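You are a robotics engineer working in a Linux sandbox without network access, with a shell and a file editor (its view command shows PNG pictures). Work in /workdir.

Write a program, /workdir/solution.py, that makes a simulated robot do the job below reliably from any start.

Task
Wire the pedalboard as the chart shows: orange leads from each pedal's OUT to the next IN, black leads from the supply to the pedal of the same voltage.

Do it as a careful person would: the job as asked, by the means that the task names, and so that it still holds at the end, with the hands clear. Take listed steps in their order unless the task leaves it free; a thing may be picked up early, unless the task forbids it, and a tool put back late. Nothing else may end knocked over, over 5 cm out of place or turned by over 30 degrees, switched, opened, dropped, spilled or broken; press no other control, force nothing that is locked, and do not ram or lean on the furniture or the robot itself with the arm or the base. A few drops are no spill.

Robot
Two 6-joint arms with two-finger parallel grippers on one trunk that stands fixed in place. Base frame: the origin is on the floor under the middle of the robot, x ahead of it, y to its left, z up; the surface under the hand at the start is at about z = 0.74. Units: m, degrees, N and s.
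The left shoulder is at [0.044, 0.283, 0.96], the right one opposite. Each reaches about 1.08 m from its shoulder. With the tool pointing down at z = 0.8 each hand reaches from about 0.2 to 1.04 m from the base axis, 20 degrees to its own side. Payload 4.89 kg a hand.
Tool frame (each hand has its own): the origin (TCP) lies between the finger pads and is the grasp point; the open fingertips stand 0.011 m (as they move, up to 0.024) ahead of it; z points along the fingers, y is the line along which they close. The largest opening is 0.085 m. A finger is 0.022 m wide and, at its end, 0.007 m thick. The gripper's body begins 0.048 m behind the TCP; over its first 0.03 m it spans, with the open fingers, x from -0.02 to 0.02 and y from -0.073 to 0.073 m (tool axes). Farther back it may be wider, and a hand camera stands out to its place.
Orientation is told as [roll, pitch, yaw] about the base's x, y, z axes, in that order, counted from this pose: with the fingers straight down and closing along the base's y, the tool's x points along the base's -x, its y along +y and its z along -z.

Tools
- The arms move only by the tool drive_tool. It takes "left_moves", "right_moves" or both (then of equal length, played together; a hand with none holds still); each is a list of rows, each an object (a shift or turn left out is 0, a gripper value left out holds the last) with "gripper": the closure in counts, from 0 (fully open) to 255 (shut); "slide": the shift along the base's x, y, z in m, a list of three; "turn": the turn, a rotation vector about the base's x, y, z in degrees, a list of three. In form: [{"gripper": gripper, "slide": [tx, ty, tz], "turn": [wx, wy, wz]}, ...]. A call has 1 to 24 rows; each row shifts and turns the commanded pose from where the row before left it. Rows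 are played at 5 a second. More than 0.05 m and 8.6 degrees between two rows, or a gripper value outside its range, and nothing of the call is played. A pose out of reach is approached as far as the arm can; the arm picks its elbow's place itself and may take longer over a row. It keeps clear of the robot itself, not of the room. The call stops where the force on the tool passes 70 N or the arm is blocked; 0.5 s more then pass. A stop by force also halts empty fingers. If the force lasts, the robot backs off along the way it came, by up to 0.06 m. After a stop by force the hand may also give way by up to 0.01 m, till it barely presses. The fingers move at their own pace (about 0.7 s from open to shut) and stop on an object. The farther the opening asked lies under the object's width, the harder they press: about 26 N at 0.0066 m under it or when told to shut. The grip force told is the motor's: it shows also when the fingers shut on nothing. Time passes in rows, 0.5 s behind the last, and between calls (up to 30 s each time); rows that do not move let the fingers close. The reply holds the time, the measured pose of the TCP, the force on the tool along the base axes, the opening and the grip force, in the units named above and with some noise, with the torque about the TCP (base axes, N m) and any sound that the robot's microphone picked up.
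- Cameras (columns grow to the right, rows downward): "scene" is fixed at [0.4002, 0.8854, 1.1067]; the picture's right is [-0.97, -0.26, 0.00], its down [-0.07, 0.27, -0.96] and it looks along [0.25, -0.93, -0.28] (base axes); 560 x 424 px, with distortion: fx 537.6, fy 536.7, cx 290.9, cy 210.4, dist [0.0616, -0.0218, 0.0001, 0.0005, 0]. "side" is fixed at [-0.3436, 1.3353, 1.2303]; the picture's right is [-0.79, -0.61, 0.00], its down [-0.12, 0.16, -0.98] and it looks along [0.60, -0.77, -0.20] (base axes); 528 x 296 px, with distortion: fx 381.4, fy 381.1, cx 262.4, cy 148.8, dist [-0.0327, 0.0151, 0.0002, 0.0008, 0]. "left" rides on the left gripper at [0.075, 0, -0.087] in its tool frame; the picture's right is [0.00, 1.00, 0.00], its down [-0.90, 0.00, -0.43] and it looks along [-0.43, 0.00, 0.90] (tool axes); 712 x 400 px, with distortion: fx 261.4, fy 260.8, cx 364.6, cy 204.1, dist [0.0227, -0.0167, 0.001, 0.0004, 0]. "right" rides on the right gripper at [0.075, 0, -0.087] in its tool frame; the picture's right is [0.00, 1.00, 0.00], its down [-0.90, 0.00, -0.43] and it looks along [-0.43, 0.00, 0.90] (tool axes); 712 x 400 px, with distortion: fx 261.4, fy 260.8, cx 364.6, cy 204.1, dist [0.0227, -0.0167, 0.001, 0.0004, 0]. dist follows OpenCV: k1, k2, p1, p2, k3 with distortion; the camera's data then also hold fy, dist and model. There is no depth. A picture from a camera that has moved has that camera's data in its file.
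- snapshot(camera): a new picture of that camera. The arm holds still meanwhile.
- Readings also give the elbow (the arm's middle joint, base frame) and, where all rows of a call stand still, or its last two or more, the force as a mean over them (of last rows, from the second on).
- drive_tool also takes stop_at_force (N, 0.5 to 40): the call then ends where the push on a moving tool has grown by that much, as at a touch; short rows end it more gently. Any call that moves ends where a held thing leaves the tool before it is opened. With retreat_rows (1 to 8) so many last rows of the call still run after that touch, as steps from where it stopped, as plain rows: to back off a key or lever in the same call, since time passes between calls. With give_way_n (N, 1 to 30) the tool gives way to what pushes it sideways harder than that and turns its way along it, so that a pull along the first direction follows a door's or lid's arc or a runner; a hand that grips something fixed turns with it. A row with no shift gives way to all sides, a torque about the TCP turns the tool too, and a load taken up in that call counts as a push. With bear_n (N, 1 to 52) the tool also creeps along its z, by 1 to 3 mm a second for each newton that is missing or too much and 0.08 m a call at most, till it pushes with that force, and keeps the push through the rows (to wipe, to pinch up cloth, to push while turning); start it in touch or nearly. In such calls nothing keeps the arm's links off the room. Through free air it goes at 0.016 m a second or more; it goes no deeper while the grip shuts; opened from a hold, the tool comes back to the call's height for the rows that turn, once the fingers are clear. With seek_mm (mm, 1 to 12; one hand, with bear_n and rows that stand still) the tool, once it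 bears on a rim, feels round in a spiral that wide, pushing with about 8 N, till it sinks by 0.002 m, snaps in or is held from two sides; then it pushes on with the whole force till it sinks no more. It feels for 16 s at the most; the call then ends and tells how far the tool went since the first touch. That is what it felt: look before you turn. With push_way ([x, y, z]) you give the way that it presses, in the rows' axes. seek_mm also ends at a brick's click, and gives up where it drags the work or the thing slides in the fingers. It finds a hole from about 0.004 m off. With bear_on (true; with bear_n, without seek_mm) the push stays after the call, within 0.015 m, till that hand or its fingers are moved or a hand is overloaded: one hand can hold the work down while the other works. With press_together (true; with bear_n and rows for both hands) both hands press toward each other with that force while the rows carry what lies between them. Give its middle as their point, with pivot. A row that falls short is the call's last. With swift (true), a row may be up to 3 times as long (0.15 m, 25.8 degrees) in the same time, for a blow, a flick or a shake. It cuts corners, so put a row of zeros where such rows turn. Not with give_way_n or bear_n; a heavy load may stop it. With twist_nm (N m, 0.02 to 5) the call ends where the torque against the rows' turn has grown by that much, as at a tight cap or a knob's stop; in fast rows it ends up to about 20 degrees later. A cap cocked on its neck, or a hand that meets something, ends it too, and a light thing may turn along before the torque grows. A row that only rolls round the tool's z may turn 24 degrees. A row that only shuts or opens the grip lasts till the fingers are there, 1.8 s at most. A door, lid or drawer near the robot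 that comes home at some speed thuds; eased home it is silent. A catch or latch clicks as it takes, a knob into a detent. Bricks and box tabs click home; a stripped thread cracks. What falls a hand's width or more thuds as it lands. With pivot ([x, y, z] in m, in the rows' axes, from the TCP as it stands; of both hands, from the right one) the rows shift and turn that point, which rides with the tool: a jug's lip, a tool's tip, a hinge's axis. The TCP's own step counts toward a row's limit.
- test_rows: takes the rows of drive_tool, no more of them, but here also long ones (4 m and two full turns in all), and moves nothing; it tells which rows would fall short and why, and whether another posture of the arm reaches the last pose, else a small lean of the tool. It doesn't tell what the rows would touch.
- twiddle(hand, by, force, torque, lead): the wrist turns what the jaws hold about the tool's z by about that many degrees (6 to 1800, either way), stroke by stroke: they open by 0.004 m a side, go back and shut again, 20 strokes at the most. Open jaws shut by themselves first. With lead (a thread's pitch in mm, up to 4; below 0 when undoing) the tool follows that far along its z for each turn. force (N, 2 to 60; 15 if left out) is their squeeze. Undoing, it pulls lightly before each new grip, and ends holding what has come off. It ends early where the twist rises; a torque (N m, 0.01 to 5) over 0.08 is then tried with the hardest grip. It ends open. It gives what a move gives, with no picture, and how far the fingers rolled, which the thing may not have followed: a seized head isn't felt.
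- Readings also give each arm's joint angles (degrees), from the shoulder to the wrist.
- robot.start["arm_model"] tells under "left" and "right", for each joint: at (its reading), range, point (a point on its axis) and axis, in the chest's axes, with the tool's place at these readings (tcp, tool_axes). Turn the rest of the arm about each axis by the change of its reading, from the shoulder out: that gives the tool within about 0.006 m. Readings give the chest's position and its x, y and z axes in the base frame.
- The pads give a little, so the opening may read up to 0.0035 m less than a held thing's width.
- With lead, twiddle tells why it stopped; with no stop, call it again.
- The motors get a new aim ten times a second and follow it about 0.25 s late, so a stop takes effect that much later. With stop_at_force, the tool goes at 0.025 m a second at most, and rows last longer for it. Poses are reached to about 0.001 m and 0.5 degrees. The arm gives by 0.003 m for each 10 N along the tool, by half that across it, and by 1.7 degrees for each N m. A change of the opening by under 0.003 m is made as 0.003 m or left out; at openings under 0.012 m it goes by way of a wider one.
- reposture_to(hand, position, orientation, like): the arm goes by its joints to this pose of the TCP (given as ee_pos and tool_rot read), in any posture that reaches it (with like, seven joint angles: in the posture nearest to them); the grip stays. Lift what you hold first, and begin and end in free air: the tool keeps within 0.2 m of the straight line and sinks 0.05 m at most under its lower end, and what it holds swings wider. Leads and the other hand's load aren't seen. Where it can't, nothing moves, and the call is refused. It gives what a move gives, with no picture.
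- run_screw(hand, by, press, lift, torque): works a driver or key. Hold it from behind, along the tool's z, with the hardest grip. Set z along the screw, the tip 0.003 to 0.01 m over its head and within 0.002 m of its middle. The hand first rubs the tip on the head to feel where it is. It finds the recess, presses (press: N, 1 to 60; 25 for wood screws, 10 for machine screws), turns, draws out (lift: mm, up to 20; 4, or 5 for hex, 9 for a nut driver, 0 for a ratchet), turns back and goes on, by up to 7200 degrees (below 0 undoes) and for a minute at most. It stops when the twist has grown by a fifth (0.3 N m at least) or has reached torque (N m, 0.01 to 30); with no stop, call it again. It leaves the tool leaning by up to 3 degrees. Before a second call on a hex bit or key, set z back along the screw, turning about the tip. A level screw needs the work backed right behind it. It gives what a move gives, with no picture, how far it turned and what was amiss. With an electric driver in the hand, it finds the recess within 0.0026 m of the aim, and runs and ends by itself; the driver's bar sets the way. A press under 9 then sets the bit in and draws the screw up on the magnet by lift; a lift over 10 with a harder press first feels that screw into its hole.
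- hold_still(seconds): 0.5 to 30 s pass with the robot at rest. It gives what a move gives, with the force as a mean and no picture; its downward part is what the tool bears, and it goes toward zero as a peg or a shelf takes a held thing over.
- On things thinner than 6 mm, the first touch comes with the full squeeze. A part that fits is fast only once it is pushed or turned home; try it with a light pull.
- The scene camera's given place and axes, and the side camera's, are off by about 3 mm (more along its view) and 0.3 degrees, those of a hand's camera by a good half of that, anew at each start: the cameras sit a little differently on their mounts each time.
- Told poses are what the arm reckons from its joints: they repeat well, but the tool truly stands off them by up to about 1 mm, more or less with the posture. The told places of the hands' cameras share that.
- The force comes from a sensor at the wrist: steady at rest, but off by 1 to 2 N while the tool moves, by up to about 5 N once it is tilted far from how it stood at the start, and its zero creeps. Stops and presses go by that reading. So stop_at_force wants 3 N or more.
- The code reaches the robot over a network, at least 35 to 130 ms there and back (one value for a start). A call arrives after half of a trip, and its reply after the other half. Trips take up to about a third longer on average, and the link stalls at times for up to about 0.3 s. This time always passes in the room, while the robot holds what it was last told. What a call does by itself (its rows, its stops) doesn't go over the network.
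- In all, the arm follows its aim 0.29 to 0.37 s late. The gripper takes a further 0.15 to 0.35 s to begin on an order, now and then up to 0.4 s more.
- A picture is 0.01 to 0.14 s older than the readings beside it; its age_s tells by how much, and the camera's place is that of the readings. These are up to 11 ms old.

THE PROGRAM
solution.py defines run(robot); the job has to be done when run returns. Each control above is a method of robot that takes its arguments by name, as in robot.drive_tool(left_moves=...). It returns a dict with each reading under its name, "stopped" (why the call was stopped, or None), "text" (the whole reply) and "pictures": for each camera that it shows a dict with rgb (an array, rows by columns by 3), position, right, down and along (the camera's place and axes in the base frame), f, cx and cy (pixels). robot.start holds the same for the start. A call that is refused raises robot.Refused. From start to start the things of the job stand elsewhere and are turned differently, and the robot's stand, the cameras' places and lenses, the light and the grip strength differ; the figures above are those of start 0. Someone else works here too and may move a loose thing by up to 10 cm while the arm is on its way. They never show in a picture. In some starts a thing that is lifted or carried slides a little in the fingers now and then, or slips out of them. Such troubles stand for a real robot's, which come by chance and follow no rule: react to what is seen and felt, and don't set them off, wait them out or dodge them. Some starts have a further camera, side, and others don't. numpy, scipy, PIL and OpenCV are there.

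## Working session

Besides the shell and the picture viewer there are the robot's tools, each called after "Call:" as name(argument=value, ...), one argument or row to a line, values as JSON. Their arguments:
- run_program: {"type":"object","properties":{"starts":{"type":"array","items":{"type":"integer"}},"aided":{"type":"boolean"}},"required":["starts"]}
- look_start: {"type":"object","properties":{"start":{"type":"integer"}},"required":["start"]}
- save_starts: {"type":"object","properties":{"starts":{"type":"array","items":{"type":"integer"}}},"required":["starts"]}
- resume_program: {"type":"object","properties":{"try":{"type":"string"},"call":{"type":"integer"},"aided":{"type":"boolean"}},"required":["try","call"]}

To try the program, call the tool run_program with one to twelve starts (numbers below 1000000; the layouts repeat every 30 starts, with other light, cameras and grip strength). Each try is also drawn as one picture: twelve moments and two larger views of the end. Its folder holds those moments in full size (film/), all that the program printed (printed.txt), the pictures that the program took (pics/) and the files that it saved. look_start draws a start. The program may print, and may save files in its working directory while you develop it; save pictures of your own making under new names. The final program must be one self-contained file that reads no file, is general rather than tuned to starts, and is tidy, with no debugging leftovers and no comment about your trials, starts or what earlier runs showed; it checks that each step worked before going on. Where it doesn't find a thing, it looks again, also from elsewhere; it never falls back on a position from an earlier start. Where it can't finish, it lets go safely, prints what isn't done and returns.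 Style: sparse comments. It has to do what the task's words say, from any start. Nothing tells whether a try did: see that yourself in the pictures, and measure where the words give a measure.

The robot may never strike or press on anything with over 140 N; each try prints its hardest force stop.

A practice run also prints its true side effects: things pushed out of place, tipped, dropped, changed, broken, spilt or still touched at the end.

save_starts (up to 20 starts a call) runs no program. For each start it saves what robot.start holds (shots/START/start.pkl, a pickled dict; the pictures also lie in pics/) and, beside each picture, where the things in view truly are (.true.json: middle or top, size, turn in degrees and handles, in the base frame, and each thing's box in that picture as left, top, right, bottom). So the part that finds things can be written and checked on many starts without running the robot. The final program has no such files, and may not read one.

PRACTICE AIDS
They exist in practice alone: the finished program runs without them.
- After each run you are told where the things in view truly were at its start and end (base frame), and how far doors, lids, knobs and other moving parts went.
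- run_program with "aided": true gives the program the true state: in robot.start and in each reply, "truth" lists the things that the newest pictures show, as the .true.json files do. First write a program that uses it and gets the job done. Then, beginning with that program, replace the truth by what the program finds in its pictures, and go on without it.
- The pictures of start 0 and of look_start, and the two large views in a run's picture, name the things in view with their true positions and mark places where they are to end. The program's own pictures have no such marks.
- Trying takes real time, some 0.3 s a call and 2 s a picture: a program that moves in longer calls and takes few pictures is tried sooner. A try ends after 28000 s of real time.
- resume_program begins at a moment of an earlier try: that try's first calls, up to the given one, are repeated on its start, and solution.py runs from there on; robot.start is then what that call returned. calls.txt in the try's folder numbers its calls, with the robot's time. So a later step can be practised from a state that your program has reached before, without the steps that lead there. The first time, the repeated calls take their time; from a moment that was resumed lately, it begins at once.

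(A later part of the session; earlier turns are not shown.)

Call:
run_program(
  starts=[4,7,29,22],
)

```text
start 4: the program ran to its end; ended at 65 s after 42 calls; force stops 0; side effects: none; picture: runs/012_start4/film.png
truly, at the start (base frame, m): patch lead middle [0.746, 0.256, 0.743]; patch plug middle [0.675, 0.351, 0.747], turned 34.0 degrees; patch plug middle [0.713, 0.37, 0.747], turned -155.0 degrees; patch lead middle [0.648, -0.039, 0.743]; patch plug middle [0.597, 0.068, 0.747], turned 23.0 degrees; patch plug middle [0.638, 0.08, 0.747], turned 159.0 degrees; patch lead middle [0.635, -0.354, 0.743]; patch plug middle [0.597, -0.241, 0.747], turned 16.0 degrees; patch plug middle [0.639, -0.235, 0.747], turned 155.0 degrees; power lead middle [0.56, 0.284, 0.743]; power plug middle [0.537, 0.39, 0.746], turned 27.0 degrees; power plug middle [0.579, 0.391, 0.746], turned 7.0 degrees; power lead middle [0.47, -0.029, 0.743]; power plug middle [0.488, 0.078, 0.746], turned 6.0 degrees; power plug middle [0.527, 0.064, 0.746], turned -15.0 degrees; power lead middle [0.474, -0.245, 0.743]
truly, at the end (base frame, m): patch lead middle [0.723, 0.289, 0.757]; patch plug middle [0.565, 0.345, 0.751], turned 61.0 degrees; patch plug middle [0.845, 0.379, 0.747], turned -47.0 degrees; patch lead middle [0.647, -0.039, 0.743]; patch plug middle [0.597, 0.068, 0.747], turned 25.0 degrees; patch plug middle [0.638, 0.08, 0.747], turned 174.0 degrees; patch lead middle [0.635, -0.354, 0.743]; patch plug middle [0.597, -0.241, 0.747], turned 16.0 degrees; patch plug middle [0.639, -0.235, 0.747], turned 155.0 degrees; power lead middle [0.56, 0.285, 0.742]; power plug middle [0.537, 0.39, 0.746], turned 6.0 degrees; power plug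 middle [0.579, 0.392, 0.746], turned 11.0 degrees; power lead middle [0.47, -0.029, 0.743]; power plug middle [0.488, 0.078, 0.746], turned 6.0 degrees; power plug middle [0.527, 0.064, 0.746], turned -15.0 degrees; power lead middle [0.474, -0.245, 0.743]
before [array([ 0.6903, -0.0268, -0.0368]), array([ 0.6933, -0.0288, -0.0377])]
  pick left beside 0.032 z -0.0008 width 0.0141 flip 0
[5,-11,-5] [5,-12,-5] [5,-10,-4] [5,-11,-5] [6,-11,-6] [5,-11,-4] [1,0,-1] [0,0,-1] [1,0,-1] [1,-1,-2] 0.0136
after [array([ 0.6881, -0.027 , -0.0254]), array([ 0.6911, -0.0288, -0.026 ])]

start 7: the program ran to its end; ended at 69 s after 42 calls; force stops 0; side effects: none; picture: runs/012_start7/film.png
truly, at the start (base frame, m): patch lead middle [0.679, 0.249, 0.743]; patch plug middle [0.648, 0.364, 0.747], turned 6.0 degrees; patch plug middle [0.69, 0.368, 0.747], turned 170.0 degrees; patch lead middle [0.553, -0.001, 0.744]; patch plug middle [0.545, 0.118, 0.747], turned 179.0 degrees; patch plug middle [0.586, 0.114, 0.747], turned 173.0 degrees; patch lead middle [0.55, -0.265, 0.743]; patch plug middle [0.548, -0.147, 0.747], turned -1.0 degrees; patch plug middle [0.589, -0.153, 0.747], turned 137.0 degrees; power lead middle [0.489, 0.171, 0.743]; power plug middle [0.421, 0.256, 0.746], turned 48.0 degrees; power plug middle [0.458, 0.275, 0.746], turned 84.0 degrees; power lead middle [0.507, 0.042, 0.743]; power plug middle [0.423, 0.111, 0.746], turned 42.0 degrees; power plug middle [0.456, 0.138, 0.746], turned -155.0 degrees; power lead middle [0.445, -0.196, 0.743]
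truly, at the end (base frame, m): patch lead middle [0.604, 0.311, 0.754]; patch plug middle [0.5, 0.363, 0.747], turned -147.0 degrees; patch plug middle [0.712, 0.344, 0.747], turned 99.0 degrees; patch lead middle [0.553, -0.001, 0.744]; patch plug middle [0.545, 0.118, 0.747], turned 179.0 degrees; patch plug middle [0.586, 0.114, 0.747], turned 173.0 degrees; patch lead middle [0.55, -0.265, 0.743]; patch plug middle [0.548, -0.147, 0.747], turned -1.0 degrees; patch plug middle [0.589, -0.153, 0.747], turned 137.0 degrees; power lead middle [0.489, 0.171, 0.743]; power plug middle [0.421, 0.256, 0.746], turned 48.0 degrees; power plug middle [0.458, 0.275, 0.746], turned 84.0 degrees; power lead middle [0.507, 0.042, 0.743]; power plug middle [0.423, 0.111, 0.746], turned 42.0 degrees; power plug middle [0.456, 0.138, 0.746], turned -155.0 degrees; power lead middle [0.445, -0.196, 0.743]
before [array([ 0.6249, -0.0067,  0.0123]), array([ 0.6274, -0.005 ,  0.0085])]
  pick left beside 0.032 z 0.0000 width 0.0139 flip 0
[1,-10,-5] [0,-11,-4] [2,-10,-4] [2,-11,-4] [2,-11,-5] [2,-11,-5] [2,-10,-4] [1,-10,-4] [2,-9,-4] [-1,0,0] 0.0139
after [array([ 0.6241, -0.0066,  0.0168]), array([ 0.6272, -0.0052,  0.0122])]

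start 29: the program ran to its end; ended at 63 s after 42 calls; force stops 0; side effects: none; picture: runs/012_start29/film.png
truly, at the start (base frame, m): patch lead middle [0.665, 0.211, 0.743]; patch plug middle [0.601, 0.311, 0.747], turned 44.0 degrees; patch plug middle [0.64, 0.327, 0.747], turned 174.0 degrees; patch lead middle [0.579, -0.11, 0.743]; patch plug middle [0.554, 0.006, 0.747], turned 10.0 degrees; patch plug middle [0.596, 0.007, 0.747], turned 144.0 degrees; patch lead middle [0.571, -0.349, 0.743]; patch plug middle [0.539, -0.234, 0.747], turned 13.0 degrees; patch plug middle [0.581, -0.23, 0.747], turned 147.0 degrees; power lead middle [0.475, 0.168, 0.743]; power plug middle [0.429, 0.266, 0.746], turned 40.0 degrees; power plug middle [0.469, 0.276, 0.746], turned 20.0 degrees; power lead middle [0.468, -0.215, 0.743]; power plug middle [0.43, -0.113, 0.746], turned 19.0 degrees; power plug middle [0.471, -0.106, 0.746], turned 147.0 degrees; power lead middle [0.452, -0.333, 0.743]
truly, at the end (base frame, m): patch lead middle [0.655, 0.241, 0.764]; patch plug middle [0.501, 0.302, 0.747], turned 59.0 degrees; patch plug middle [0.79, 0.306, 0.748], turned -57.0 degrees; patch lead middle [0.579, -0.11, 0.743]; patch plug middle [0.554, 0.006, 0.747], turned 10.0 degrees; patch plug middle [0.596, 0.007, 0.747], turned 144.0 degrees; patch lead middle [0.571, -0.349, 0.743]; patch plug middle [0.539, -0.234, 0.747], turned 13.0 degrees; patch plug middle [0.581, -0.23, 0.747], turned 147.0 degrees; power lead middle [0.475, 0.168, 0.743]; power plug middle [0.429, 0.266, 0.746], turned 40.0 degrees; power plug middle [0.469, 0.276, 0.746], turned 20.0 degrees; power lead middle [0.468, -0.215, 0.743]; power plug middle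 [0.43, -0.113, 0.746], turned 19.0 degrees; power plug middle [0.471, -0.106, 0.746], turned 147.0 degrees; power lead middle [0.452, -0.333, 0.743]
before [array([ 0.6306, -0.071 ,  0.0126]), array([ 0.6271, -0.072 ,  0.0143])]
  pick left beside 0.032 z -0.0003 width 0.0139 flip 0
[3,-10,-4] [4,-10,-4] [4,-10,-4] [4,-10,-4] [4,-11,-4] [4,-11,-4] [3,-10,-3] [-1,-1,0] [0,0,0] [0,0,0] 0.0139
after [array([ 0.628 , -0.0709,  0.0247]), array([ 0.6249, -0.0721,  0.0259])]

start 22: the program ran to its end; ended at 62 s after 42 calls; force stops 0; side effects: none; picture: runs/012_start22/film.png
truly, at the start (base frame, m): patch lead middle [0.677, 0.111, 0.743]; patch plug middle [0.603, 0.203, 0.747], turned 168.0 degrees; patch plug middle [0.639, 0.223, 0.747], turned 43.0 degrees; patch lead middle [0.606, -0.201, 0.743]; patch plug middle [0.595, -0.081, 0.747], turned -8.0 degrees; patch plug middle [0.636, -0.091, 0.747], turned 35.0 degrees; patch lead middle [0.623, -0.412, 0.744]; patch plug middle [0.602, -0.295, 0.747], turned 178.0 degrees; patch plug middle [0.646, -0.295, 0.747], turned 178.0 degrees; power lead middle [0.541, 0.228, 0.743]; power plug middle [0.54, 0.337, 0.746], turned 14.0 degrees; power plug middle [0.581, 0.329, 0.746], turned -5.0 degrees; power lead middle [0.522, -0.055, 0.743]; power plug middle [0.558, 0.048, 0.746], turned -4.0 degrees; power plug middle [0.594, 0.027, 0.746], turned -24.0 degrees; power lead middle [0.566, -0.355, 0.743]
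truly, at the end (base frame, m): patch lead middle [0.619, 0.187, 0.746]; patch plug middle [0.557, 0.341, 0.747], turned 9.0 degrees; patch plug middle [0.64, 0.224, 0.747], turned -154.0 degrees; patch lead middle [0.606, -0.201, 0.743]; patch plug middle [0.595, -0.081, 0.747], turned -8.0 degrees; patch plug middle [0.636, -0.091, 0.747], turned 35.0 degrees; patch lead middle [0.623, -0.412, 0.744]; patch plug middle [0.602, -0.295, 0.747], turned 178.0 degrees; patch plug middle [0.646, -0.295, 0.747], turned 178.0 degrees; power lead middle [0.542, 0.23, 0.742]; power plug middle [0.54, 0.337, 0.746], turned 149.0 degrees; power plug middle [0.587, 0.334, 0.746], turned -4.0 degrees; power lead middle [0.522, -0.055, 0.743]; power plug middle [0.558, 0.048, 0.746], turned -4.0 degrees; power plug middle [0.594, 0.027, 0.746], turned -24.0 degrees; power lead middle [0.566, -0.355, 0.743]
before [array([ 0.6948, -0.0778,  0.0189]), array([ 0.6966, -0.0809,  0.024 ])]
  pick left beside 0.032 z 0.0003 width 0.0141 flip 0
[2,-4,-1] [3,-6,-2] [4,-7,-3] [4,-8,-3] [4,-8,-3] [3,-8,-3] [3,-8,-3] [2,-8,-3] [2,-7,-3] [2,-8,-3] 0.0141
after [array([ 0.6946, -0.078 ,  0.0189]), array([ 0.6962, -0.0809,  0.0242])]
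```

```bash
cd /workdir; (cat vis.py arm.py; echo "ELEV=85; LEN=13"; cat exp2.py) > solution.py
```

```text
(no output)
```

Call:
run_program(
  starts=[4,7,29,22],
)

```text
start 4: the program ran to its end; ended at 66 s after 45 calls; force stops 0; side effects: none; picture: runs/013_start4/film.png
truly, at the start (base frame, m): patch lead middle [0.746, 0.256, 0.743]; patch plug middle [0.675, 0.351, 0.747], turned 34.0 degrees; patch plug middle [0.713, 0.37, 0.747], turned -155.0 degrees; patch lead middle [0.648, -0.039, 0.743]; patch plug middle [0.597, 0.068, 0.747], turned 23.0 degrees; patch plug middle [0.638, 0.08, 0.747], turned 159.0 degrees; patch lead middle [0.635, -0.354, 0.743]; patch plug middle [0.597, -0.241, 0.747], turned 16.0 degrees; patch plug middle [0.639, -0.235, 0.747], turned 155.0 degrees; power lead middle [0.56, 0.284, 0.743]; power plug middle [0.537, 0.39, 0.746], turned 27.0 degrees; power plug middle [0.579, 0.391, 0.746], turned 7.0 degrees; power lead middle [0.47, -0.029, 0.743]; power plug middle [0.488, 0.078, 0.746], turned 6.0 degrees; power plug middle [0.527, 0.064, 0.746], turned -15.0 degrees; power lead middle [0.474, -0.245, 0.743]
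truly, at the end (base frame, m): patch lead middle [0.688, 0.255, 0.767]; patch plug middle [0.573, 0.349, 0.749], turned -43.0 degrees; patch plug middle [0.834, 0.304, 0.748], turned -62.0 degrees; patch lead middle [0.648, -0.039, 0.744]; patch plug middle [0.598, 0.068, 0.747], turned -167.0 degrees; patch plug middle [0.639, 0.08, 0.747], turned -165.0 degrees; patch lead middle [0.635, -0.354, 0.743]; patch plug middle [0.597, -0.241, 0.747], turned 16.0 degrees; patch plug middle [0.639, -0.235, 0.747], turned 155.0 degrees; power lead middle [0.56, 0.284, 0.742]; power plug middle [0.537, 0.39, 0.746], turned 15.0 degrees; power plug middle [0.579, 0.391, 0.746], turned 179.0 degrees; power lead middle [0.47, -0.029, 0.743]; power plug middle [0.488, 0.078, 0.746], turned 6.0 degrees; power plug middle [0.527, 0.064, 0.746], turned -15.0 degrees; power lead middle [0.474, -0.245, 0.743]
before [array([ 0.6905, -0.0268, -0.037 ]), array([ 0.6933, -0.0289, -0.038 ])]
  pick left beside 0.032 z 0.0004 width 0.0141 flip 0
[4,-7,-4] [5,-10,-8] [5,-9,-9] [5,-8,-9] [4,-6,-9] [4,-5,-9] [4,-5,-8] [4,-4,-11] [4,-3,-7] [0,0,-1] [1,-1,-2] [0,0,-2] [1,-1,-1] 0.0141
after [array([ 0.6881, -0.0264, -0.0238]), array([ 0.6917, -0.0289, -0.0282])]

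start 7: the program ran to its end; ended at 71 s after 45 calls; force stops 0; side effects: none; picture: runs/013_start7/film.png
truly, at the start (base frame, m): patch lead middle [0.679, 0.249, 0.743]; patch plug middle [0.648, 0.364, 0.747], turned 6.0 degrees; patch plug middle [0.69, 0.368, 0.747], turned 170.0 degrees; patch lead middle [0.553, -0.001, 0.744]; patch plug middle [0.545, 0.118, 0.747], turned 179.0 degrees; patch plug middle [0.586, 0.114, 0.747], turned 173.0 degrees; patch lead middle [0.55, -0.265, 0.743]; patch plug middle [0.548, -0.147, 0.747], turned -1.0 degrees; patch plug middle [0.589, -0.153, 0.747], turned 137.0 degrees; power lead middle [0.489, 0.171, 0.743]; power plug middle [0.421, 0.256, 0.746], turned 48.0 degrees; power plug middle [0.458, 0.275, 0.746], turned 84.0 degrees; power lead middle [0.507, 0.042, 0.743]; power plug middle [0.423, 0.111, 0.746], turned 42.0 degrees; power plug middle [0.456, 0.138, 0.746], turned -155.0 degrees; power lead middle [0.445, -0.196, 0.743]
truly, at the end (base frame, m): patch lead middle [0.608, 0.302, 0.76]; patch plug middle [0.505, 0.366, 0.748], turned -137.0 degrees; patch plug middle [0.748, 0.337, 0.747], turned 94.0 degrees; patch lead middle [0.553, -0.001, 0.744]; patch plug middle [0.545, 0.118, 0.747], turned 179.0 degrees; patch plug middle [0.586, 0.114, 0.747], turned 173.0 degrees; patch lead middle [0.55, -0.265, 0.743]; patch plug middle [0.548, -0.147, 0.747], turned -1.0 degrees; patch plug middle [0.589, -0.153, 0.747], turned 137.0 degrees; power lead middle [0.489, 0.171, 0.743]; power plug middle [0.421, 0.256, 0.746], turned 48.0 degrees; power plug middle [0.458, 0.275, 0.746], turned 84.0 degrees; power lead middle [0.507, 0.042, 0.743]; power plug middle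 [0.423, 0.111, 0.746], turned 42.0 degrees; power plug middle [0.456, 0.138, 0.746], turned -155.0 degrees; power lead middle [0.445, -0.196, 0.743]
before [array([ 0.6249, -0.0067,  0.0123]), array([ 0.6274, -0.005 ,  0.0085])]
  pick left beside 0.032 z -0.0005 width 0.0139 flip 0
[0,-6,-3] [0,-8,-7] [0,-7,-8] [0,-6,-8] [0,-5,-9] [0,-5,-10] [0,-4,-11] [1,-3,-9] [0,-3,-9] [0,-3,-11] [1,-4,-11] [1,-2,-8] [0,0,-1] 0.0135
after [array([ 0.6247, -0.0066,  0.015 ]), array([ 0.6272, -0.0048,  0.0099])]

start 29: the program ran to its end; ended at 66 s after 45 calls; force stops 0; side effects: none; picture: runs/013_start29/film.png
truly, at the start (base frame, m): patch lead middle [0.665, 0.211, 0.743]; patch plug middle [0.601, 0.311, 0.747], turned 44.0 degrees; patch plug middle [0.64, 0.327, 0.747], turned 174.0 degrees; patch lead middle [0.579, -0.11, 0.743]; patch plug middle [0.554, 0.006, 0.747], turned 10.0 degrees; patch plug middle [0.596, 0.007, 0.747], turned 144.0 degrees; patch lead middle [0.571, -0.349, 0.743]; patch plug middle [0.539, -0.234, 0.747], turned 13.0 degrees; patch plug middle [0.581, -0.23, 0.747], turned 147.0 degrees; power lead middle [0.475, 0.168, 0.743]; power plug middle [0.429, 0.266, 0.746], turned 40.0 degrees; power plug middle [0.469, 0.276, 0.746], turned 20.0 degrees; power lead middle [0.468, -0.215, 0.743]; power plug middle [0.43, -0.113, 0.746], turned 19.0 degrees; power plug middle [0.471, -0.106, 0.746], turned 147.0 degrees; power lead middle [0.452, -0.333, 0.743]
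truly, at the end (base frame, m): patch lead middle [0.613, 0.234, 0.763]; patch plug middle [0.511, 0.302, 0.748], turned -133.0 degrees; patch plug middle [0.754, 0.289, 0.747], turned 108.0 degrees; patch lead middle [0.579, -0.11, 0.743]; patch plug middle [0.554, 0.006, 0.747], turned 10.0 degrees; patch plug middle [0.596, 0.007, 0.747], turned 144.0 degrees; patch lead middle [0.571, -0.349, 0.743]; patch plug middle [0.539, -0.234, 0.747], turned 13.0 degrees; patch plug middle [0.581, -0.23, 0.747], turned 147.0 degrees; power lead middle [0.475, 0.168, 0.743]; power plug middle [0.429, 0.266, 0.746], turned 40.0 degrees; power plug middle [0.469, 0.276, 0.746], turned 20.0 degrees; power lead middle [0.468, -0.215, 0.743]; power plug middle [0.43, -0.113, 0.746], turned 19.0 degrees; power plug middle [0.471, -0.106, 0.746], turned 147.0 degrees; power lead middle [0.452, -0.333, 0.743]
before [array([ 0.6306, -0.071 ,  0.0126]), array([ 0.6273, -0.072 ,  0.0143])]
  pick left beside 0.033 z 0.0001 width 0.0139 flip 0
[2,-6,-3] [3,-8,-6] [4,-9,-8] [3,-7,-8] [3,-6,-8] [3,-5,-9] [3,-5,-9] [2,-4,-9] [2,-4,-10] [0,0,-1] [0,0,0] [0,0,0] [0,0,-1] 0.0139
after [array([ 0.6274, -0.071 ,  0.0276]), array([ 0.6245, -0.0721,  0.0289])]

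start 22: the program ran to its end; ended at 67 s after 45 calls; force stops 0; side effects: none; picture: runs/013_start22/film.png
truly, at the start (base frame, m): patch lead middle [0.677, 0.111, 0.743]; patch plug middle [0.603, 0.203, 0.747], turned 168.0 degrees; patch plug middle [0.639, 0.223, 0.747], turned 43.0 degrees; patch lead middle [0.606, -0.201, 0.743]; patch plug middle [0.595, -0.081, 0.747], turned -8.0 degrees; patch plug middle [0.636, -0.091, 0.747], turned 35.0 degrees; patch lead middle [0.623, -0.412, 0.744]; patch plug middle [0.602, -0.295, 0.747], turned 178.0 degrees; patch plug middle [0.646, -0.295, 0.747], turned 178.0 degrees; power lead middle [0.541, 0.228, 0.743]; power plug middle [0.54, 0.337, 0.746], turned 14.0 degrees; power plug middle [0.581, 0.329, 0.746], turned -5.0 degrees; power lead middle [0.522, -0.055, 0.743]; power plug middle [0.558, 0.048, 0.746], turned -4.0 degrees; power plug middle [0.594, 0.027, 0.746], turned -24.0 degrees; power lead middle [0.566, -0.355, 0.743]
truly, at the end (base frame, m): patch lead middle [0.621, 0.152, 0.755]; patch plug middle [0.556, 0.28, 0.748], turned -18.0 degrees; patch plug middle [0.645, 0.232, 0.748], turned -99.0 degrees; patch lead middle [0.606, -0.201, 0.743]; patch plug middle [0.595, -0.081, 0.747], turned -8.0 degrees; patch plug middle [0.636, -0.091, 0.747], turned 35.0 degrees; patch lead middle [0.623, -0.412, 0.744]; patch plug middle [0.602, -0.295, 0.747], turned 178.0 degrees; patch plug middle [0.646, -0.295, 0.747], turned 178.0 degrees; power lead middle [0.543, 0.23, 0.743]; power plug middle [0.54, 0.337, 0.746], turned 0.0 degrees; power plug middle [0.585, 0.334, 0.746], turned -4.0 degrees; power lead middle [0.522, -0.055, 0.743]; power plug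 middle [0.558, 0.048, 0.746], turned -4.0 degrees; power plug middle [0.594, 0.027, 0.746], turned -24.0 degrees; power lead middle [0.566, -0.355, 0.743]
before [array([ 0.6948, -0.0778,  0.0189]), array([ 0.6966, -0.0809,  0.024 ])]
  pick left beside 0.032 z 0.0001 width 0.0141 flip 0
[0,-1,-1] [1,-2,-1] [2,-4,-3] [3,-5,-4] [3,-5,-6] [3,-5,-7] [3,-4,-7] [2,-4,-7] [2,-4,-8] [3,-3,-8] [2,-2,-8] [2,-2,-6] [0,0,0] 0.0141
after [array([ 0.6945, -0.078 ,  0.0201]), array([ 0.696 , -0.0812,  0.0232])]
```

```bash
cd /workdir && ls && wc -l vis.py arm.py && cat vis.py
```

```text
arm.py
base.py
coarse.py
exp1.py
exp2.py
pics
runs
shots
solution.py
start0
tmp
vis.py
  374 vis.py
  479 arm.py
  853 total
import itertools
from dataclasses import dataclass

import cv2
import numpy as np
from scipy import ndimage
from scipy.optimize import least_squares
from scipy.spatial import cKDTree
from scipy.spatial.transform import Rotation

UP = np.array([0.0, 0.0, 1.0])
TABLE = 0.74
JACK_HEIGHT = 0.036
JACK_PITCH = 0.031
PEDALS = {'FUZZ': 0.212, 'CHORUS': 0.106, 'SUPPLY': 0.0, 'ECHO': -0.106, 'AMP': -0.206}


def heading(angle):
    return np.stack([np.cos(angle), np.sin(angle), 0 * angle], -1)


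def wrap(angle):
    return (angle + np.pi) % (2 * np.pi) - np.pi


def project(pic, points):
    c = (np.asarray(points) - pic['position']) @ np.array([pic['right'], pic['down'], pic['along']]).T
    z = np.maximum(c[..., 2], 1e-3)
    x, y = c[..., 0] / z, c[..., 1] / z
    k1, k2, p1, p2, k3 = pic['dist']
    r2 = x * x + y * y
    d = 1 + r2 * (k1 + r2 * (k2 + r2 * k3))
    u = pic['f'] * (x * d + 2 * p1 * x * y + p2 * (r2 + 2 * x * x)) + pic['cx']
    v = pic['fy'] * (y * d + p1 * (r2 + 2 * y * y) + 2 * p2 * x * y) + pic['cy']
    return np.where(r2[..., None] < 3.2, np.stack([u, v], -1), -99.0)


def sample(image, uv, outside=0.0):
    return ndimage.map_coordinates(image, [uv[..., 1], uv[..., 0]], order=1, cval=outside)


def rectify(pic, points):
    return cv2.remap(pic['rgb'], project(pic, points).astype('f4'), None, cv2.INTER_LINEAR).astype('f4')


def find_board(pics):
    """Rough place of the middle of the row of jack faces, from the pedals' coloured tops."""
    res = 0.004
    x, y = np.meshgrid(np.arange(0.45, 1.05, res), np.arange(-0.65, 0.65, res), indexing='ij')
    tops = np.zeros((4,) + x.shape, 'f4')
    for pic in pics:
        r, g, b = np.moveaxis(rectify(pic, np.stack([x, y, 0 * x + TABLE + 0.058], -1)) + 4, -1, 0)
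        tops = np.maximum(tops, np.array([
            (g < 0.42 * r) & (b > 0.55 * g) & (r > 60), (b > 1.35 * r) & (b > 1.1 * g) & (b > 50),
            (g > 0.72 * r) & (b < 0.3 * g) & (r > 70), (g > 1.3 * r) & (g > 1.25 * b) & (g > 40)], 'f4'))
    tops = [cv2.blur(top, (24, 30)) for top in tops]
    best = (0.0, None)
    for yaw in np.radians(np.arange(-20, 20.1)):
        total = 0
        for top, pedal in zip(tops, ('FUZZ', 'CHORUS', 'ECHO', 'AMP')):
            step = PEDALS[pedal] / res
            shift = np.array([[1, 0, step * np.cos(yaw)], [0, 1, -step * np.sin(yaw)]])
            total = total + cv2.warpAffine(top, shift, top.shape[::-1], flags=cv2.WARP_INVERSE_MAP + 1)
        i = np.unravel_index(total.argmax(), total.shape)
        if total[i] > best[0]:
            best = (total[i], np.array([x[i] - 0.05 * np.cos(yaw), y[i] - 0.05 * np.sin(yaw), yaw]))
    return best


def jack_offset(pedal, slot):
    return PEDALS[pedal] + slot * JACK_PITCH


PLAIN_JACKS = np.array([jack_offset(pedal, slot) for pedal in ('FUZZ', 'CHORUS', 'ECHO') for slot in (1, 0, -1)]
                       + [jack_offset('AMP', 0)])


def disc(diameter):
    return cv2.getStructuringElement(cv2.MORPH_ELLIPSE, (diameter, diameter))


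def on_face(pose, offset, height=JACK_HEIGHT):
    """Points of the plane of the jacks, for one pose (x, y, yaw) or an array of them."""
    x, y, yaw = pose
    return np.stack(np.broadcast_arrays(x - offset * np.sin(yaw), y + offset * np.cos(yaw), TABLE + height), -1)


def dark_spots(pic, pose):
    """Pixels of the round dark spots on the pedals' faces."""
    res = 0.0004
    offset, height = np.meshgrid(np.arange(-0.3, 0.3, res), np.arange(0.01, 0.062, res))
    value = rectify(pic, on_face(pose, offset, height)).max(-1) + 8
    ground = cv2.morphologyEx(cv2.GaussianBlur(value, (0, 0), 1.5), cv2.MORPH_CLOSE, disc(37))
    dark = cv2.GaussianBlur(1 - value / ground, (0, 0), 6)
    rows, cols = np.nonzero((dark == cv2.dilate(dark, disc(21))) & (dark > 0.25))
    return project(pic, on_face(pose, offset[rows, cols], height[rows, cols]))


def fit_board(pics, rough):
    """Pose of the board from the jacks in pictures of its faces, and how many jacks agree with it."""
    def misses(trees, pose, height):
        return np.concatenate([tree.query(project(pic, on_face(pose, PLAIN_JACKS, height)))[0]
                               for pic, tree in zip(pics, trees)], -1)

    steps = np.meshgrid(np.linspace(-0.024, 0.024, 25), np.linspace(-0.016, 0.016, 17), np.linspace(-0.07, 0.07, 21))
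    poses = np.reshape(steps, (3, -1)) + rough[:, None]
    trees = [cKDTree(np.vstack([dark_spots(pic, rough), [1e3, 1e3]])) for pic in pics]
    pose = poses[:, (np.minimum(misses(trees, poses[:, :, None], JACK_HEIGHT), 8) ** 2).sum(1).argmin()]
    trees = [cKDTree(np.vstack([dark_spots(pic, pose), [1e3, 1e3]])) for pic in pics]
    fit = np.append(pose, JACK_HEIGHT)
    for limit in (8, 5, 3):
        near = misses(trees, fit[:3], fit[3]) < limit
        if near.sum() >= 5:
            fit = least_squares(lambda p: misses(trees, p[:3], p[3])[near], fit, loss='soft_l1', x_scale=1e-3).x
    return fit[:3], int((misses(trees, fit[:3], fit[3]) < 2.5).sum())


def edge_place(profile):
    slope = ndimage.gaussian_filter1d(profile, 1.0, order=1)
    i = slope[1:-1].argmax() + 1
    a, b, c = slope[i - 1:i + 2]
    return i + 0.5 * (a - c) / min(a - 2 * b + c, -1e-6)


def finger_marks(pic):
    """Inner edges and ends of the wide open fingers, in focal lengths; nan where no bare wood lies behind."""
    x, y = np.meshgrid(np.arange(-15, 16) / 260, np.arange(-15, 16) / 260)

    def patch(u, v, side):
        rays = (side * (u - x))[..., None] * pic['right'] + (v + y)[..., None] * pic['down'] + pic['along']
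        rgb = rectify(pic, pic['position'] + rays)
        return rgb[..., 0] - rgb[..., 2], rgb[..., 0]

    marks = []
    for side in (-1, 1):
        warm, red = (a[7:24].mean(0) for a in patch(0.351, 0.275, side))
        i = edge_place(warm)
        inner = 0.351 - (i - 15) / 260
        bare = warm[-4:].min() > 0.4 * red[-4:].max()
        warm, red = (a[::-1, 10:21].mean(1) for a in patch(inner + 0.052, 0.15, side))
        end = 0.15 - (edge_place(warm) - 15) / 260
        marks += [side * inner if bare else np.nan, end if warm[-4:].min() > 0.4 * red[-4:].max() else np.nan]
    return marks


def mount_error(marks):
    """Where a hand camera sits against its told place, along its right, down and view axes."""
    left, left_end, right, right_end = marks
    depth = 0.0852 / (right - left)
    forward = 0.1233 - depth
    return np.array([-depth * (left + right) / 2, 0.01663 - (0.115 - forward) * (left_end + right_end) / 2, forward])


def ramp(x, low, high):
    return np.clip((x - low) / (high - low), 0, 1)


def box_corners(pose, offsets, fronts, heights):
    return np.array([on_face(pose, o, h) - f * heading(pose[2])
                     for o, f, h in itertools.product(offsets, fronts, heights)])


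def wood_features(rgb, valid):
    """Orange, black and metal, each from 0 to 1, judged against the surrounding table top."""
    r, g, b = np.moveaxis(cv2.GaussianBlur(rgb, (0, 0), 0.6) + 3, -1, 0)
    wood = valid & (r > 1.7 * b) & (g > 0.55 * r)
    if wood.sum() < 500:
        return np.zeros((3,) + valid.shape, 'f4')
    green, blue = np.median((g / r)[wood]), np.median((b / r)[wood])
    ground = cv2.morphologyEx(cv2.blur(np.where(valid, r, 0), (3, 3)), cv2.MORPH_CLOSE, np.ones((33, 33), 'u1'))
    level = r / np.maximum(ground, 1)
    orange = ramp(1 - g / r / green, 0.08, 0.33) * ramp(level, 0.35, 0.55)
    black = ramp(1 - level, 0.3, 0.65)
    metal = ramp(b / r / blue, 1.25, 1.9) * ramp(level, 0.25, 0.45)
    return np.array([orange, black, metal]) * valid


class TableView:
    """The table top as seen from straight above, 1 mm a cell, pieced together from hand-camera pictures."""
    RES = 0.001

    def __init__(self, pics, low, high, hidden):
        self.low = np.array(low[:2])
        x, y = np.meshgrid(np.arange(low[0], high[0], self.RES), np.arange(low[1], high[1], self.RES), indexing='ij')
        points = np.stack([x, y, 0 * x + TABLE + 0.006], -1)
        self.maps = np.zeros((3,) + x.shape, 'f4')
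        self.rgb = np.zeros(x.shape + (3,), 'f4')
        nearest = np.full(x.shape, np.inf)
        for pic in pics:
            clear = np.zeros(pic['rgb'].shape[:2], 'u1')
            clear[2:int(pic['cy'] + 0.065 * pic['fy']), 2:-2] = 1
            uv = project(pic, points).astype('f4')
            valid = cv2.remap(clear, uv, None, cv2.INTER_NEAREST)
            eye = pic['position']
            for corners in hidden:
                shadow = eye + (corners - eye) * ((eye[2] - TABLE - 0.006) / (eye[2] - corners[:, 2:]))
                cells = np.round((shadow[:, 1::-1] - self.low[::-1]) / self.RES).astype('i4')
                cv2.fillConvexPoly(valid, cv2.convexHull(cells), 0)
            distance = np.where(valid, np.linalg.norm(points - eye, axis=-1), np.inf)
            better = distance < nearest
            rgb = cv2.remap(pic['rgb'], uv, None, cv2.INTER_LINEAR).astype('f4')
            self.maps[:, better] = wood_features(rgb, valid > 0)[:, better]
            self.rgb[better] = rgb[better]
            nearest = np.minimum(nearest, distance)
        self.seen = np.isfinite(nearest)
        self.eyes = np.array([pic['position'] for pic in pics])

    def at(self, image, points, outside=0.0):
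        cells = (points[..., :2] - self.low) / self.RES
        return ndimage.map_coordinates(image, [cells[..., 0], cells[..., 1]], order=1, cval=outside)

    def apparent(self, point):
        """Where a point above the table shows in this view."""
        eye = self.eyes[np.linalg.norm(self.eyes - point, axis=1).argmin()]
        return (eye + (point - eye) * (eye[2] - TABLE - 0.006) / (eye[2] - point[2]))[:2]

    def room(self, without=(), level=0.45):
        """Each cell's distance from anything on the table, leaving out strokes given as (points, half width)."""
        busy = (self.maps.max(0) > level).astype('u1')
        for points, half in without:
            cells = np.round((np.asarray(points) - self.low) / self.RES).astype('i4')[:, ::-1]
            cv2.polylines(busy, [cells], False, 0, int(2 * half / self.RES))
        busy = cv2.morphologyEx(busy, cv2.MORPH_OPEN, np.ones((2, 2), 'u1'))
        return ndimage.distance_transform_edt((busy == 0) & self.seen) * self.RES


ORANGE, BLACK, METAL = range(3)


@dataclass(frozen=True)
class Kind:
    """A sort of lead. Lengths run along the plug from the middle of its body."""
    name: str
    colour: int
    radius: float
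    shoulder: float
    pin: float
    tail: float
    cable: float
    pattern: tuple


# A pattern lists areas as (feature, weight, from, to along the plug, from, to beside its axis) in mm.
PATCH = Kind('orange', ORANGE, 0.007, 0.016, 0.030, 0.026, 0.335, (
    (ORANGE, 1.0, -14, 14, 0, 5), (ORANGE, -0.5, -12, 12, 9, 13), (ORANGE, -0.2, 18, 24, 0, 5),
    (ORANGE, -0.2, -24, -18, 0, 5), (BLACK, 0.25, -23, -18, 0, 2), (METAL, 0.25, 20, 42, 0, 1.5)))
POWER = Kind('black', BLACK, 0.006, 0.014, 0.0095, 0.023, 0.345, (
    (BLACK, 1.0, -12, 12, 0, 4), (BLACK, -0.5, -12, 12, 8, 12), (BLACK, -0.4, 16, 24, 0, 4),
    (BLACK, 0.25, -28, -15, 0, 1), (BLACK, -0.2, -28, -17, 6, 9), (METAL, 0.25, 16, 22, 0, 1.5)))


@dataclass(eq=False)
class Plug:
    kind: Kind
    place: np.ndarray
    yaw: float
    score: float = 1.3
    jack: float = None

    def outline(self):
        kind = self.kind
        return [(self.point(np.array([-kind.tail + 0.008, kind.shoulder - 0.004])), kind.radius + 0.005),
                (self.point(np.array([-kind.tail - 0.008, kind.shoulder + kind.pin])), 0.007)]

    def point(self, along, beside=0.0):
        return (self.place + np.multiply.outer(along, heading(self.yaw)[:2])
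                + np.multiply.outer(beside, heading(self.yaw + np.pi / 2)[:2]))


def plug_scores(view, kind, poses):
    ahead = heading(poses[:, 2])[:, None, :2]
    side = ahead[..., ::-1] * [-1, 1]
    total = 0
    for feature, weight, back, front, inner, outer in kind.pattern:
        beside = np.linspace(inner, outer, 3)
        s, t = np.reshape(np.meshgrid(np.linspace(back, front, 7), np.r_[beside, -beside]), (2, -1, 1)) / 1000
        total = total + weight * view.at(view.maps[feature], poses[:, None, :2] + s * ahead + t * side).mean(1)
    return total


def find_plugs(view, kind):
    thick = cv2.GaussianBlur(view.maps[kind.colour], (0, 0), 4)
    peaks = np.argwhere((thick == cv2.dilate(thick, disc(13))) & (thick > 0.55))
    slide, yaw = np.reshape(np.meshgrid(np.linspace(-0.012, 0.012, 7), np.arange(36) * np.pi / 18), (2, -1))
    nudges = np.reshape(np.meshgrid(*[(-1, 0, 1)] * 3), (3, -1)).T * [0.002, 0.002, 0.07]
    found = []
    for peak in peaks[np.argsort(-thick[tuple(peaks.T)])][:60]:
        poses = np.column_stack([view.low + peak * view.RES + slide[:, None] * heading(yaw)[:, :2], yaw])
        for scale in (1, 1, 1, 0.5, 0.5, 0.25, 0.25, 0):
            scores = plug_scores(view, kind, poses)
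            best = poses[scores.argmax()]
            poses = best + scale * nudges
        found.append(Plug(kind, best[:2], wrap(best[2]), scores.max()))
    plugs = []
    for plug in sorted(found, key=lambda p: -p.score):
        gaps = [np.linalg.norm(other.point(np.linspace(-0.02, 0.016, 10)) - plug.place, axis=1).min() for other in plugs]
        if plug.score > 0.8 and min(gaps, default=1) > 0.009:
            plugs.append(plug)
    return plugs


def trace(view, start, ends):
    """Follows a plug's cable with a beam search; gives (cost, path) for its ending at each of the other plugs."""
    kind, step = start.kind, 0.005
    own = ramp(cv2.GaussianBlur(view.maps[kind.colour], (0, 0), 1.2), 0.05, 0.55)
    covered = np.maximum(cv2.GaussianBlur(view.maps[1 - kind.colour], (0, 0), 1.2), ~view.seen)
    miss = 1 - np.maximum(own, 0.6 * covered)
    bends = np.array([0, 0.1, -0.1, 0.22, -0.22, 0.36, -0.36, 0.55, -0.55])
    paths = start.point(np.full(5, -kind.tail), np.linspace(-0.004, 0.004, 5))[:, None]
    yaws, costs = np.full(5, start.yaw + np.pi), np.zeros(5)
    best = [(np.inf, None)] * len(ends)
    for count in range(1, int(1.15 * kind.cable / step)):
        yaw = (yaws[:, None] + bends).ravel()
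        parent = np.repeat(np.arange(len(yaws)), len(bends))
        move = step * heading(yaw)[:, :2]
        head = paths[parent, -1] + move
        cost = (costs[:, None] + 2.5 * bends ** 2).ravel()
        cost += (view.at(miss, head, 0.5) + view.at(miss, head - move / 2, 0.5)) / 2
        order = np.argsort(cost)
        cell = np.round(np.column_stack([head / 0.002, wrap(yaw) / 0.2])).astype('i8') @ [1 << 24, 1 << 12, 1]
        keep = order[np.sort(np.unique(cell[order], return_index=True)[1])[:400]]
        paths = np.concatenate([paths[parent[keep]], head[keep, None]], 1)
        yaws, costs = yaw[keep], cost[keep]
        for i, end in enumerate(ends):
            gap = np.linalg.norm(paths[:, -1] - end.point(-kind.tail), axis=1)
            total = (costs + gap / 0.003 + 2 * wrap(yaws - end.yaw) ** 2
                     + ((count * step + gap - kind.cable) / 0.025) ** 2)
            if total.min() < best[i][0]:
                best[i] = (total.min(), paths[total.argmin()])
    return best


@dataclass(eq=False)
class Lead:
    ends: list
    cable: np.ndarray

    def other(self, plug):
        return next((end for end in self.ends if end is not plug), None)

    def cable_from(self, plug, length):
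        return (self.cable if plug is self.ends[0] else self.cable[::-1])[:int(length / 0.005)]


def pair_up(view, plugs, count, before):
    """The likeliest leads among these plugs, by their cables and by the pairs that were seen before."""
    traces = [trace(view, plug, plugs) for plug in plugs]
    options = {}
    for i, j in itertools.combinations(range(len(plugs)), 2):
        a, b = (i, j) if traces[i][j][0] < traces[j][i][0] else (j, i)
        cost, cable = traces[a][b]
        ends = [plugs[a], plugs[b]]
        stayed = max((sum(any(np.linalg.norm(end.place - old.place) < 0.015 for old in lead.ends) for end in ends)
                      for lead in before), default=0)
        apart = np.linalg.norm(ends[0].place - ends[1].place)
        cost = min(cost, 45 + 50 * apart) - 25 * (stayed == 2) + 100 * (apart > 0.42)
        options[i, j] = (cost, Lead(ends, cable))
    for i, plug in enumerate(plugs):
        options[i, i] = (75, Lead([plug], plug.point(np.full(2, -plug.kind.tail))))

    def best(left, wanted):
        if not wanted or not left:
            return 150 * wanted + 1000 * sum(plugs[i].jack is not None for i in left), []
        i = left[0]
        cost, leads = best(left[1:], wanted)
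        choices = [(cost + 1000 * (plugs[i].jack is not None), leads)]
        for j in left:
            cost, leads = best([k for k in left if k not in (i, j)], wanted - 1)
            own, lead = options[i, j]
            doubt = sum(80 * max(1.15 - end.score, 0) for end in lead.ends)
            choices.append((cost + own + doubt, leads + [lead]))
        return min(choices, key=lambda choice: choice[0])

    return best(list(range(len(plugs))), count)[1]
```

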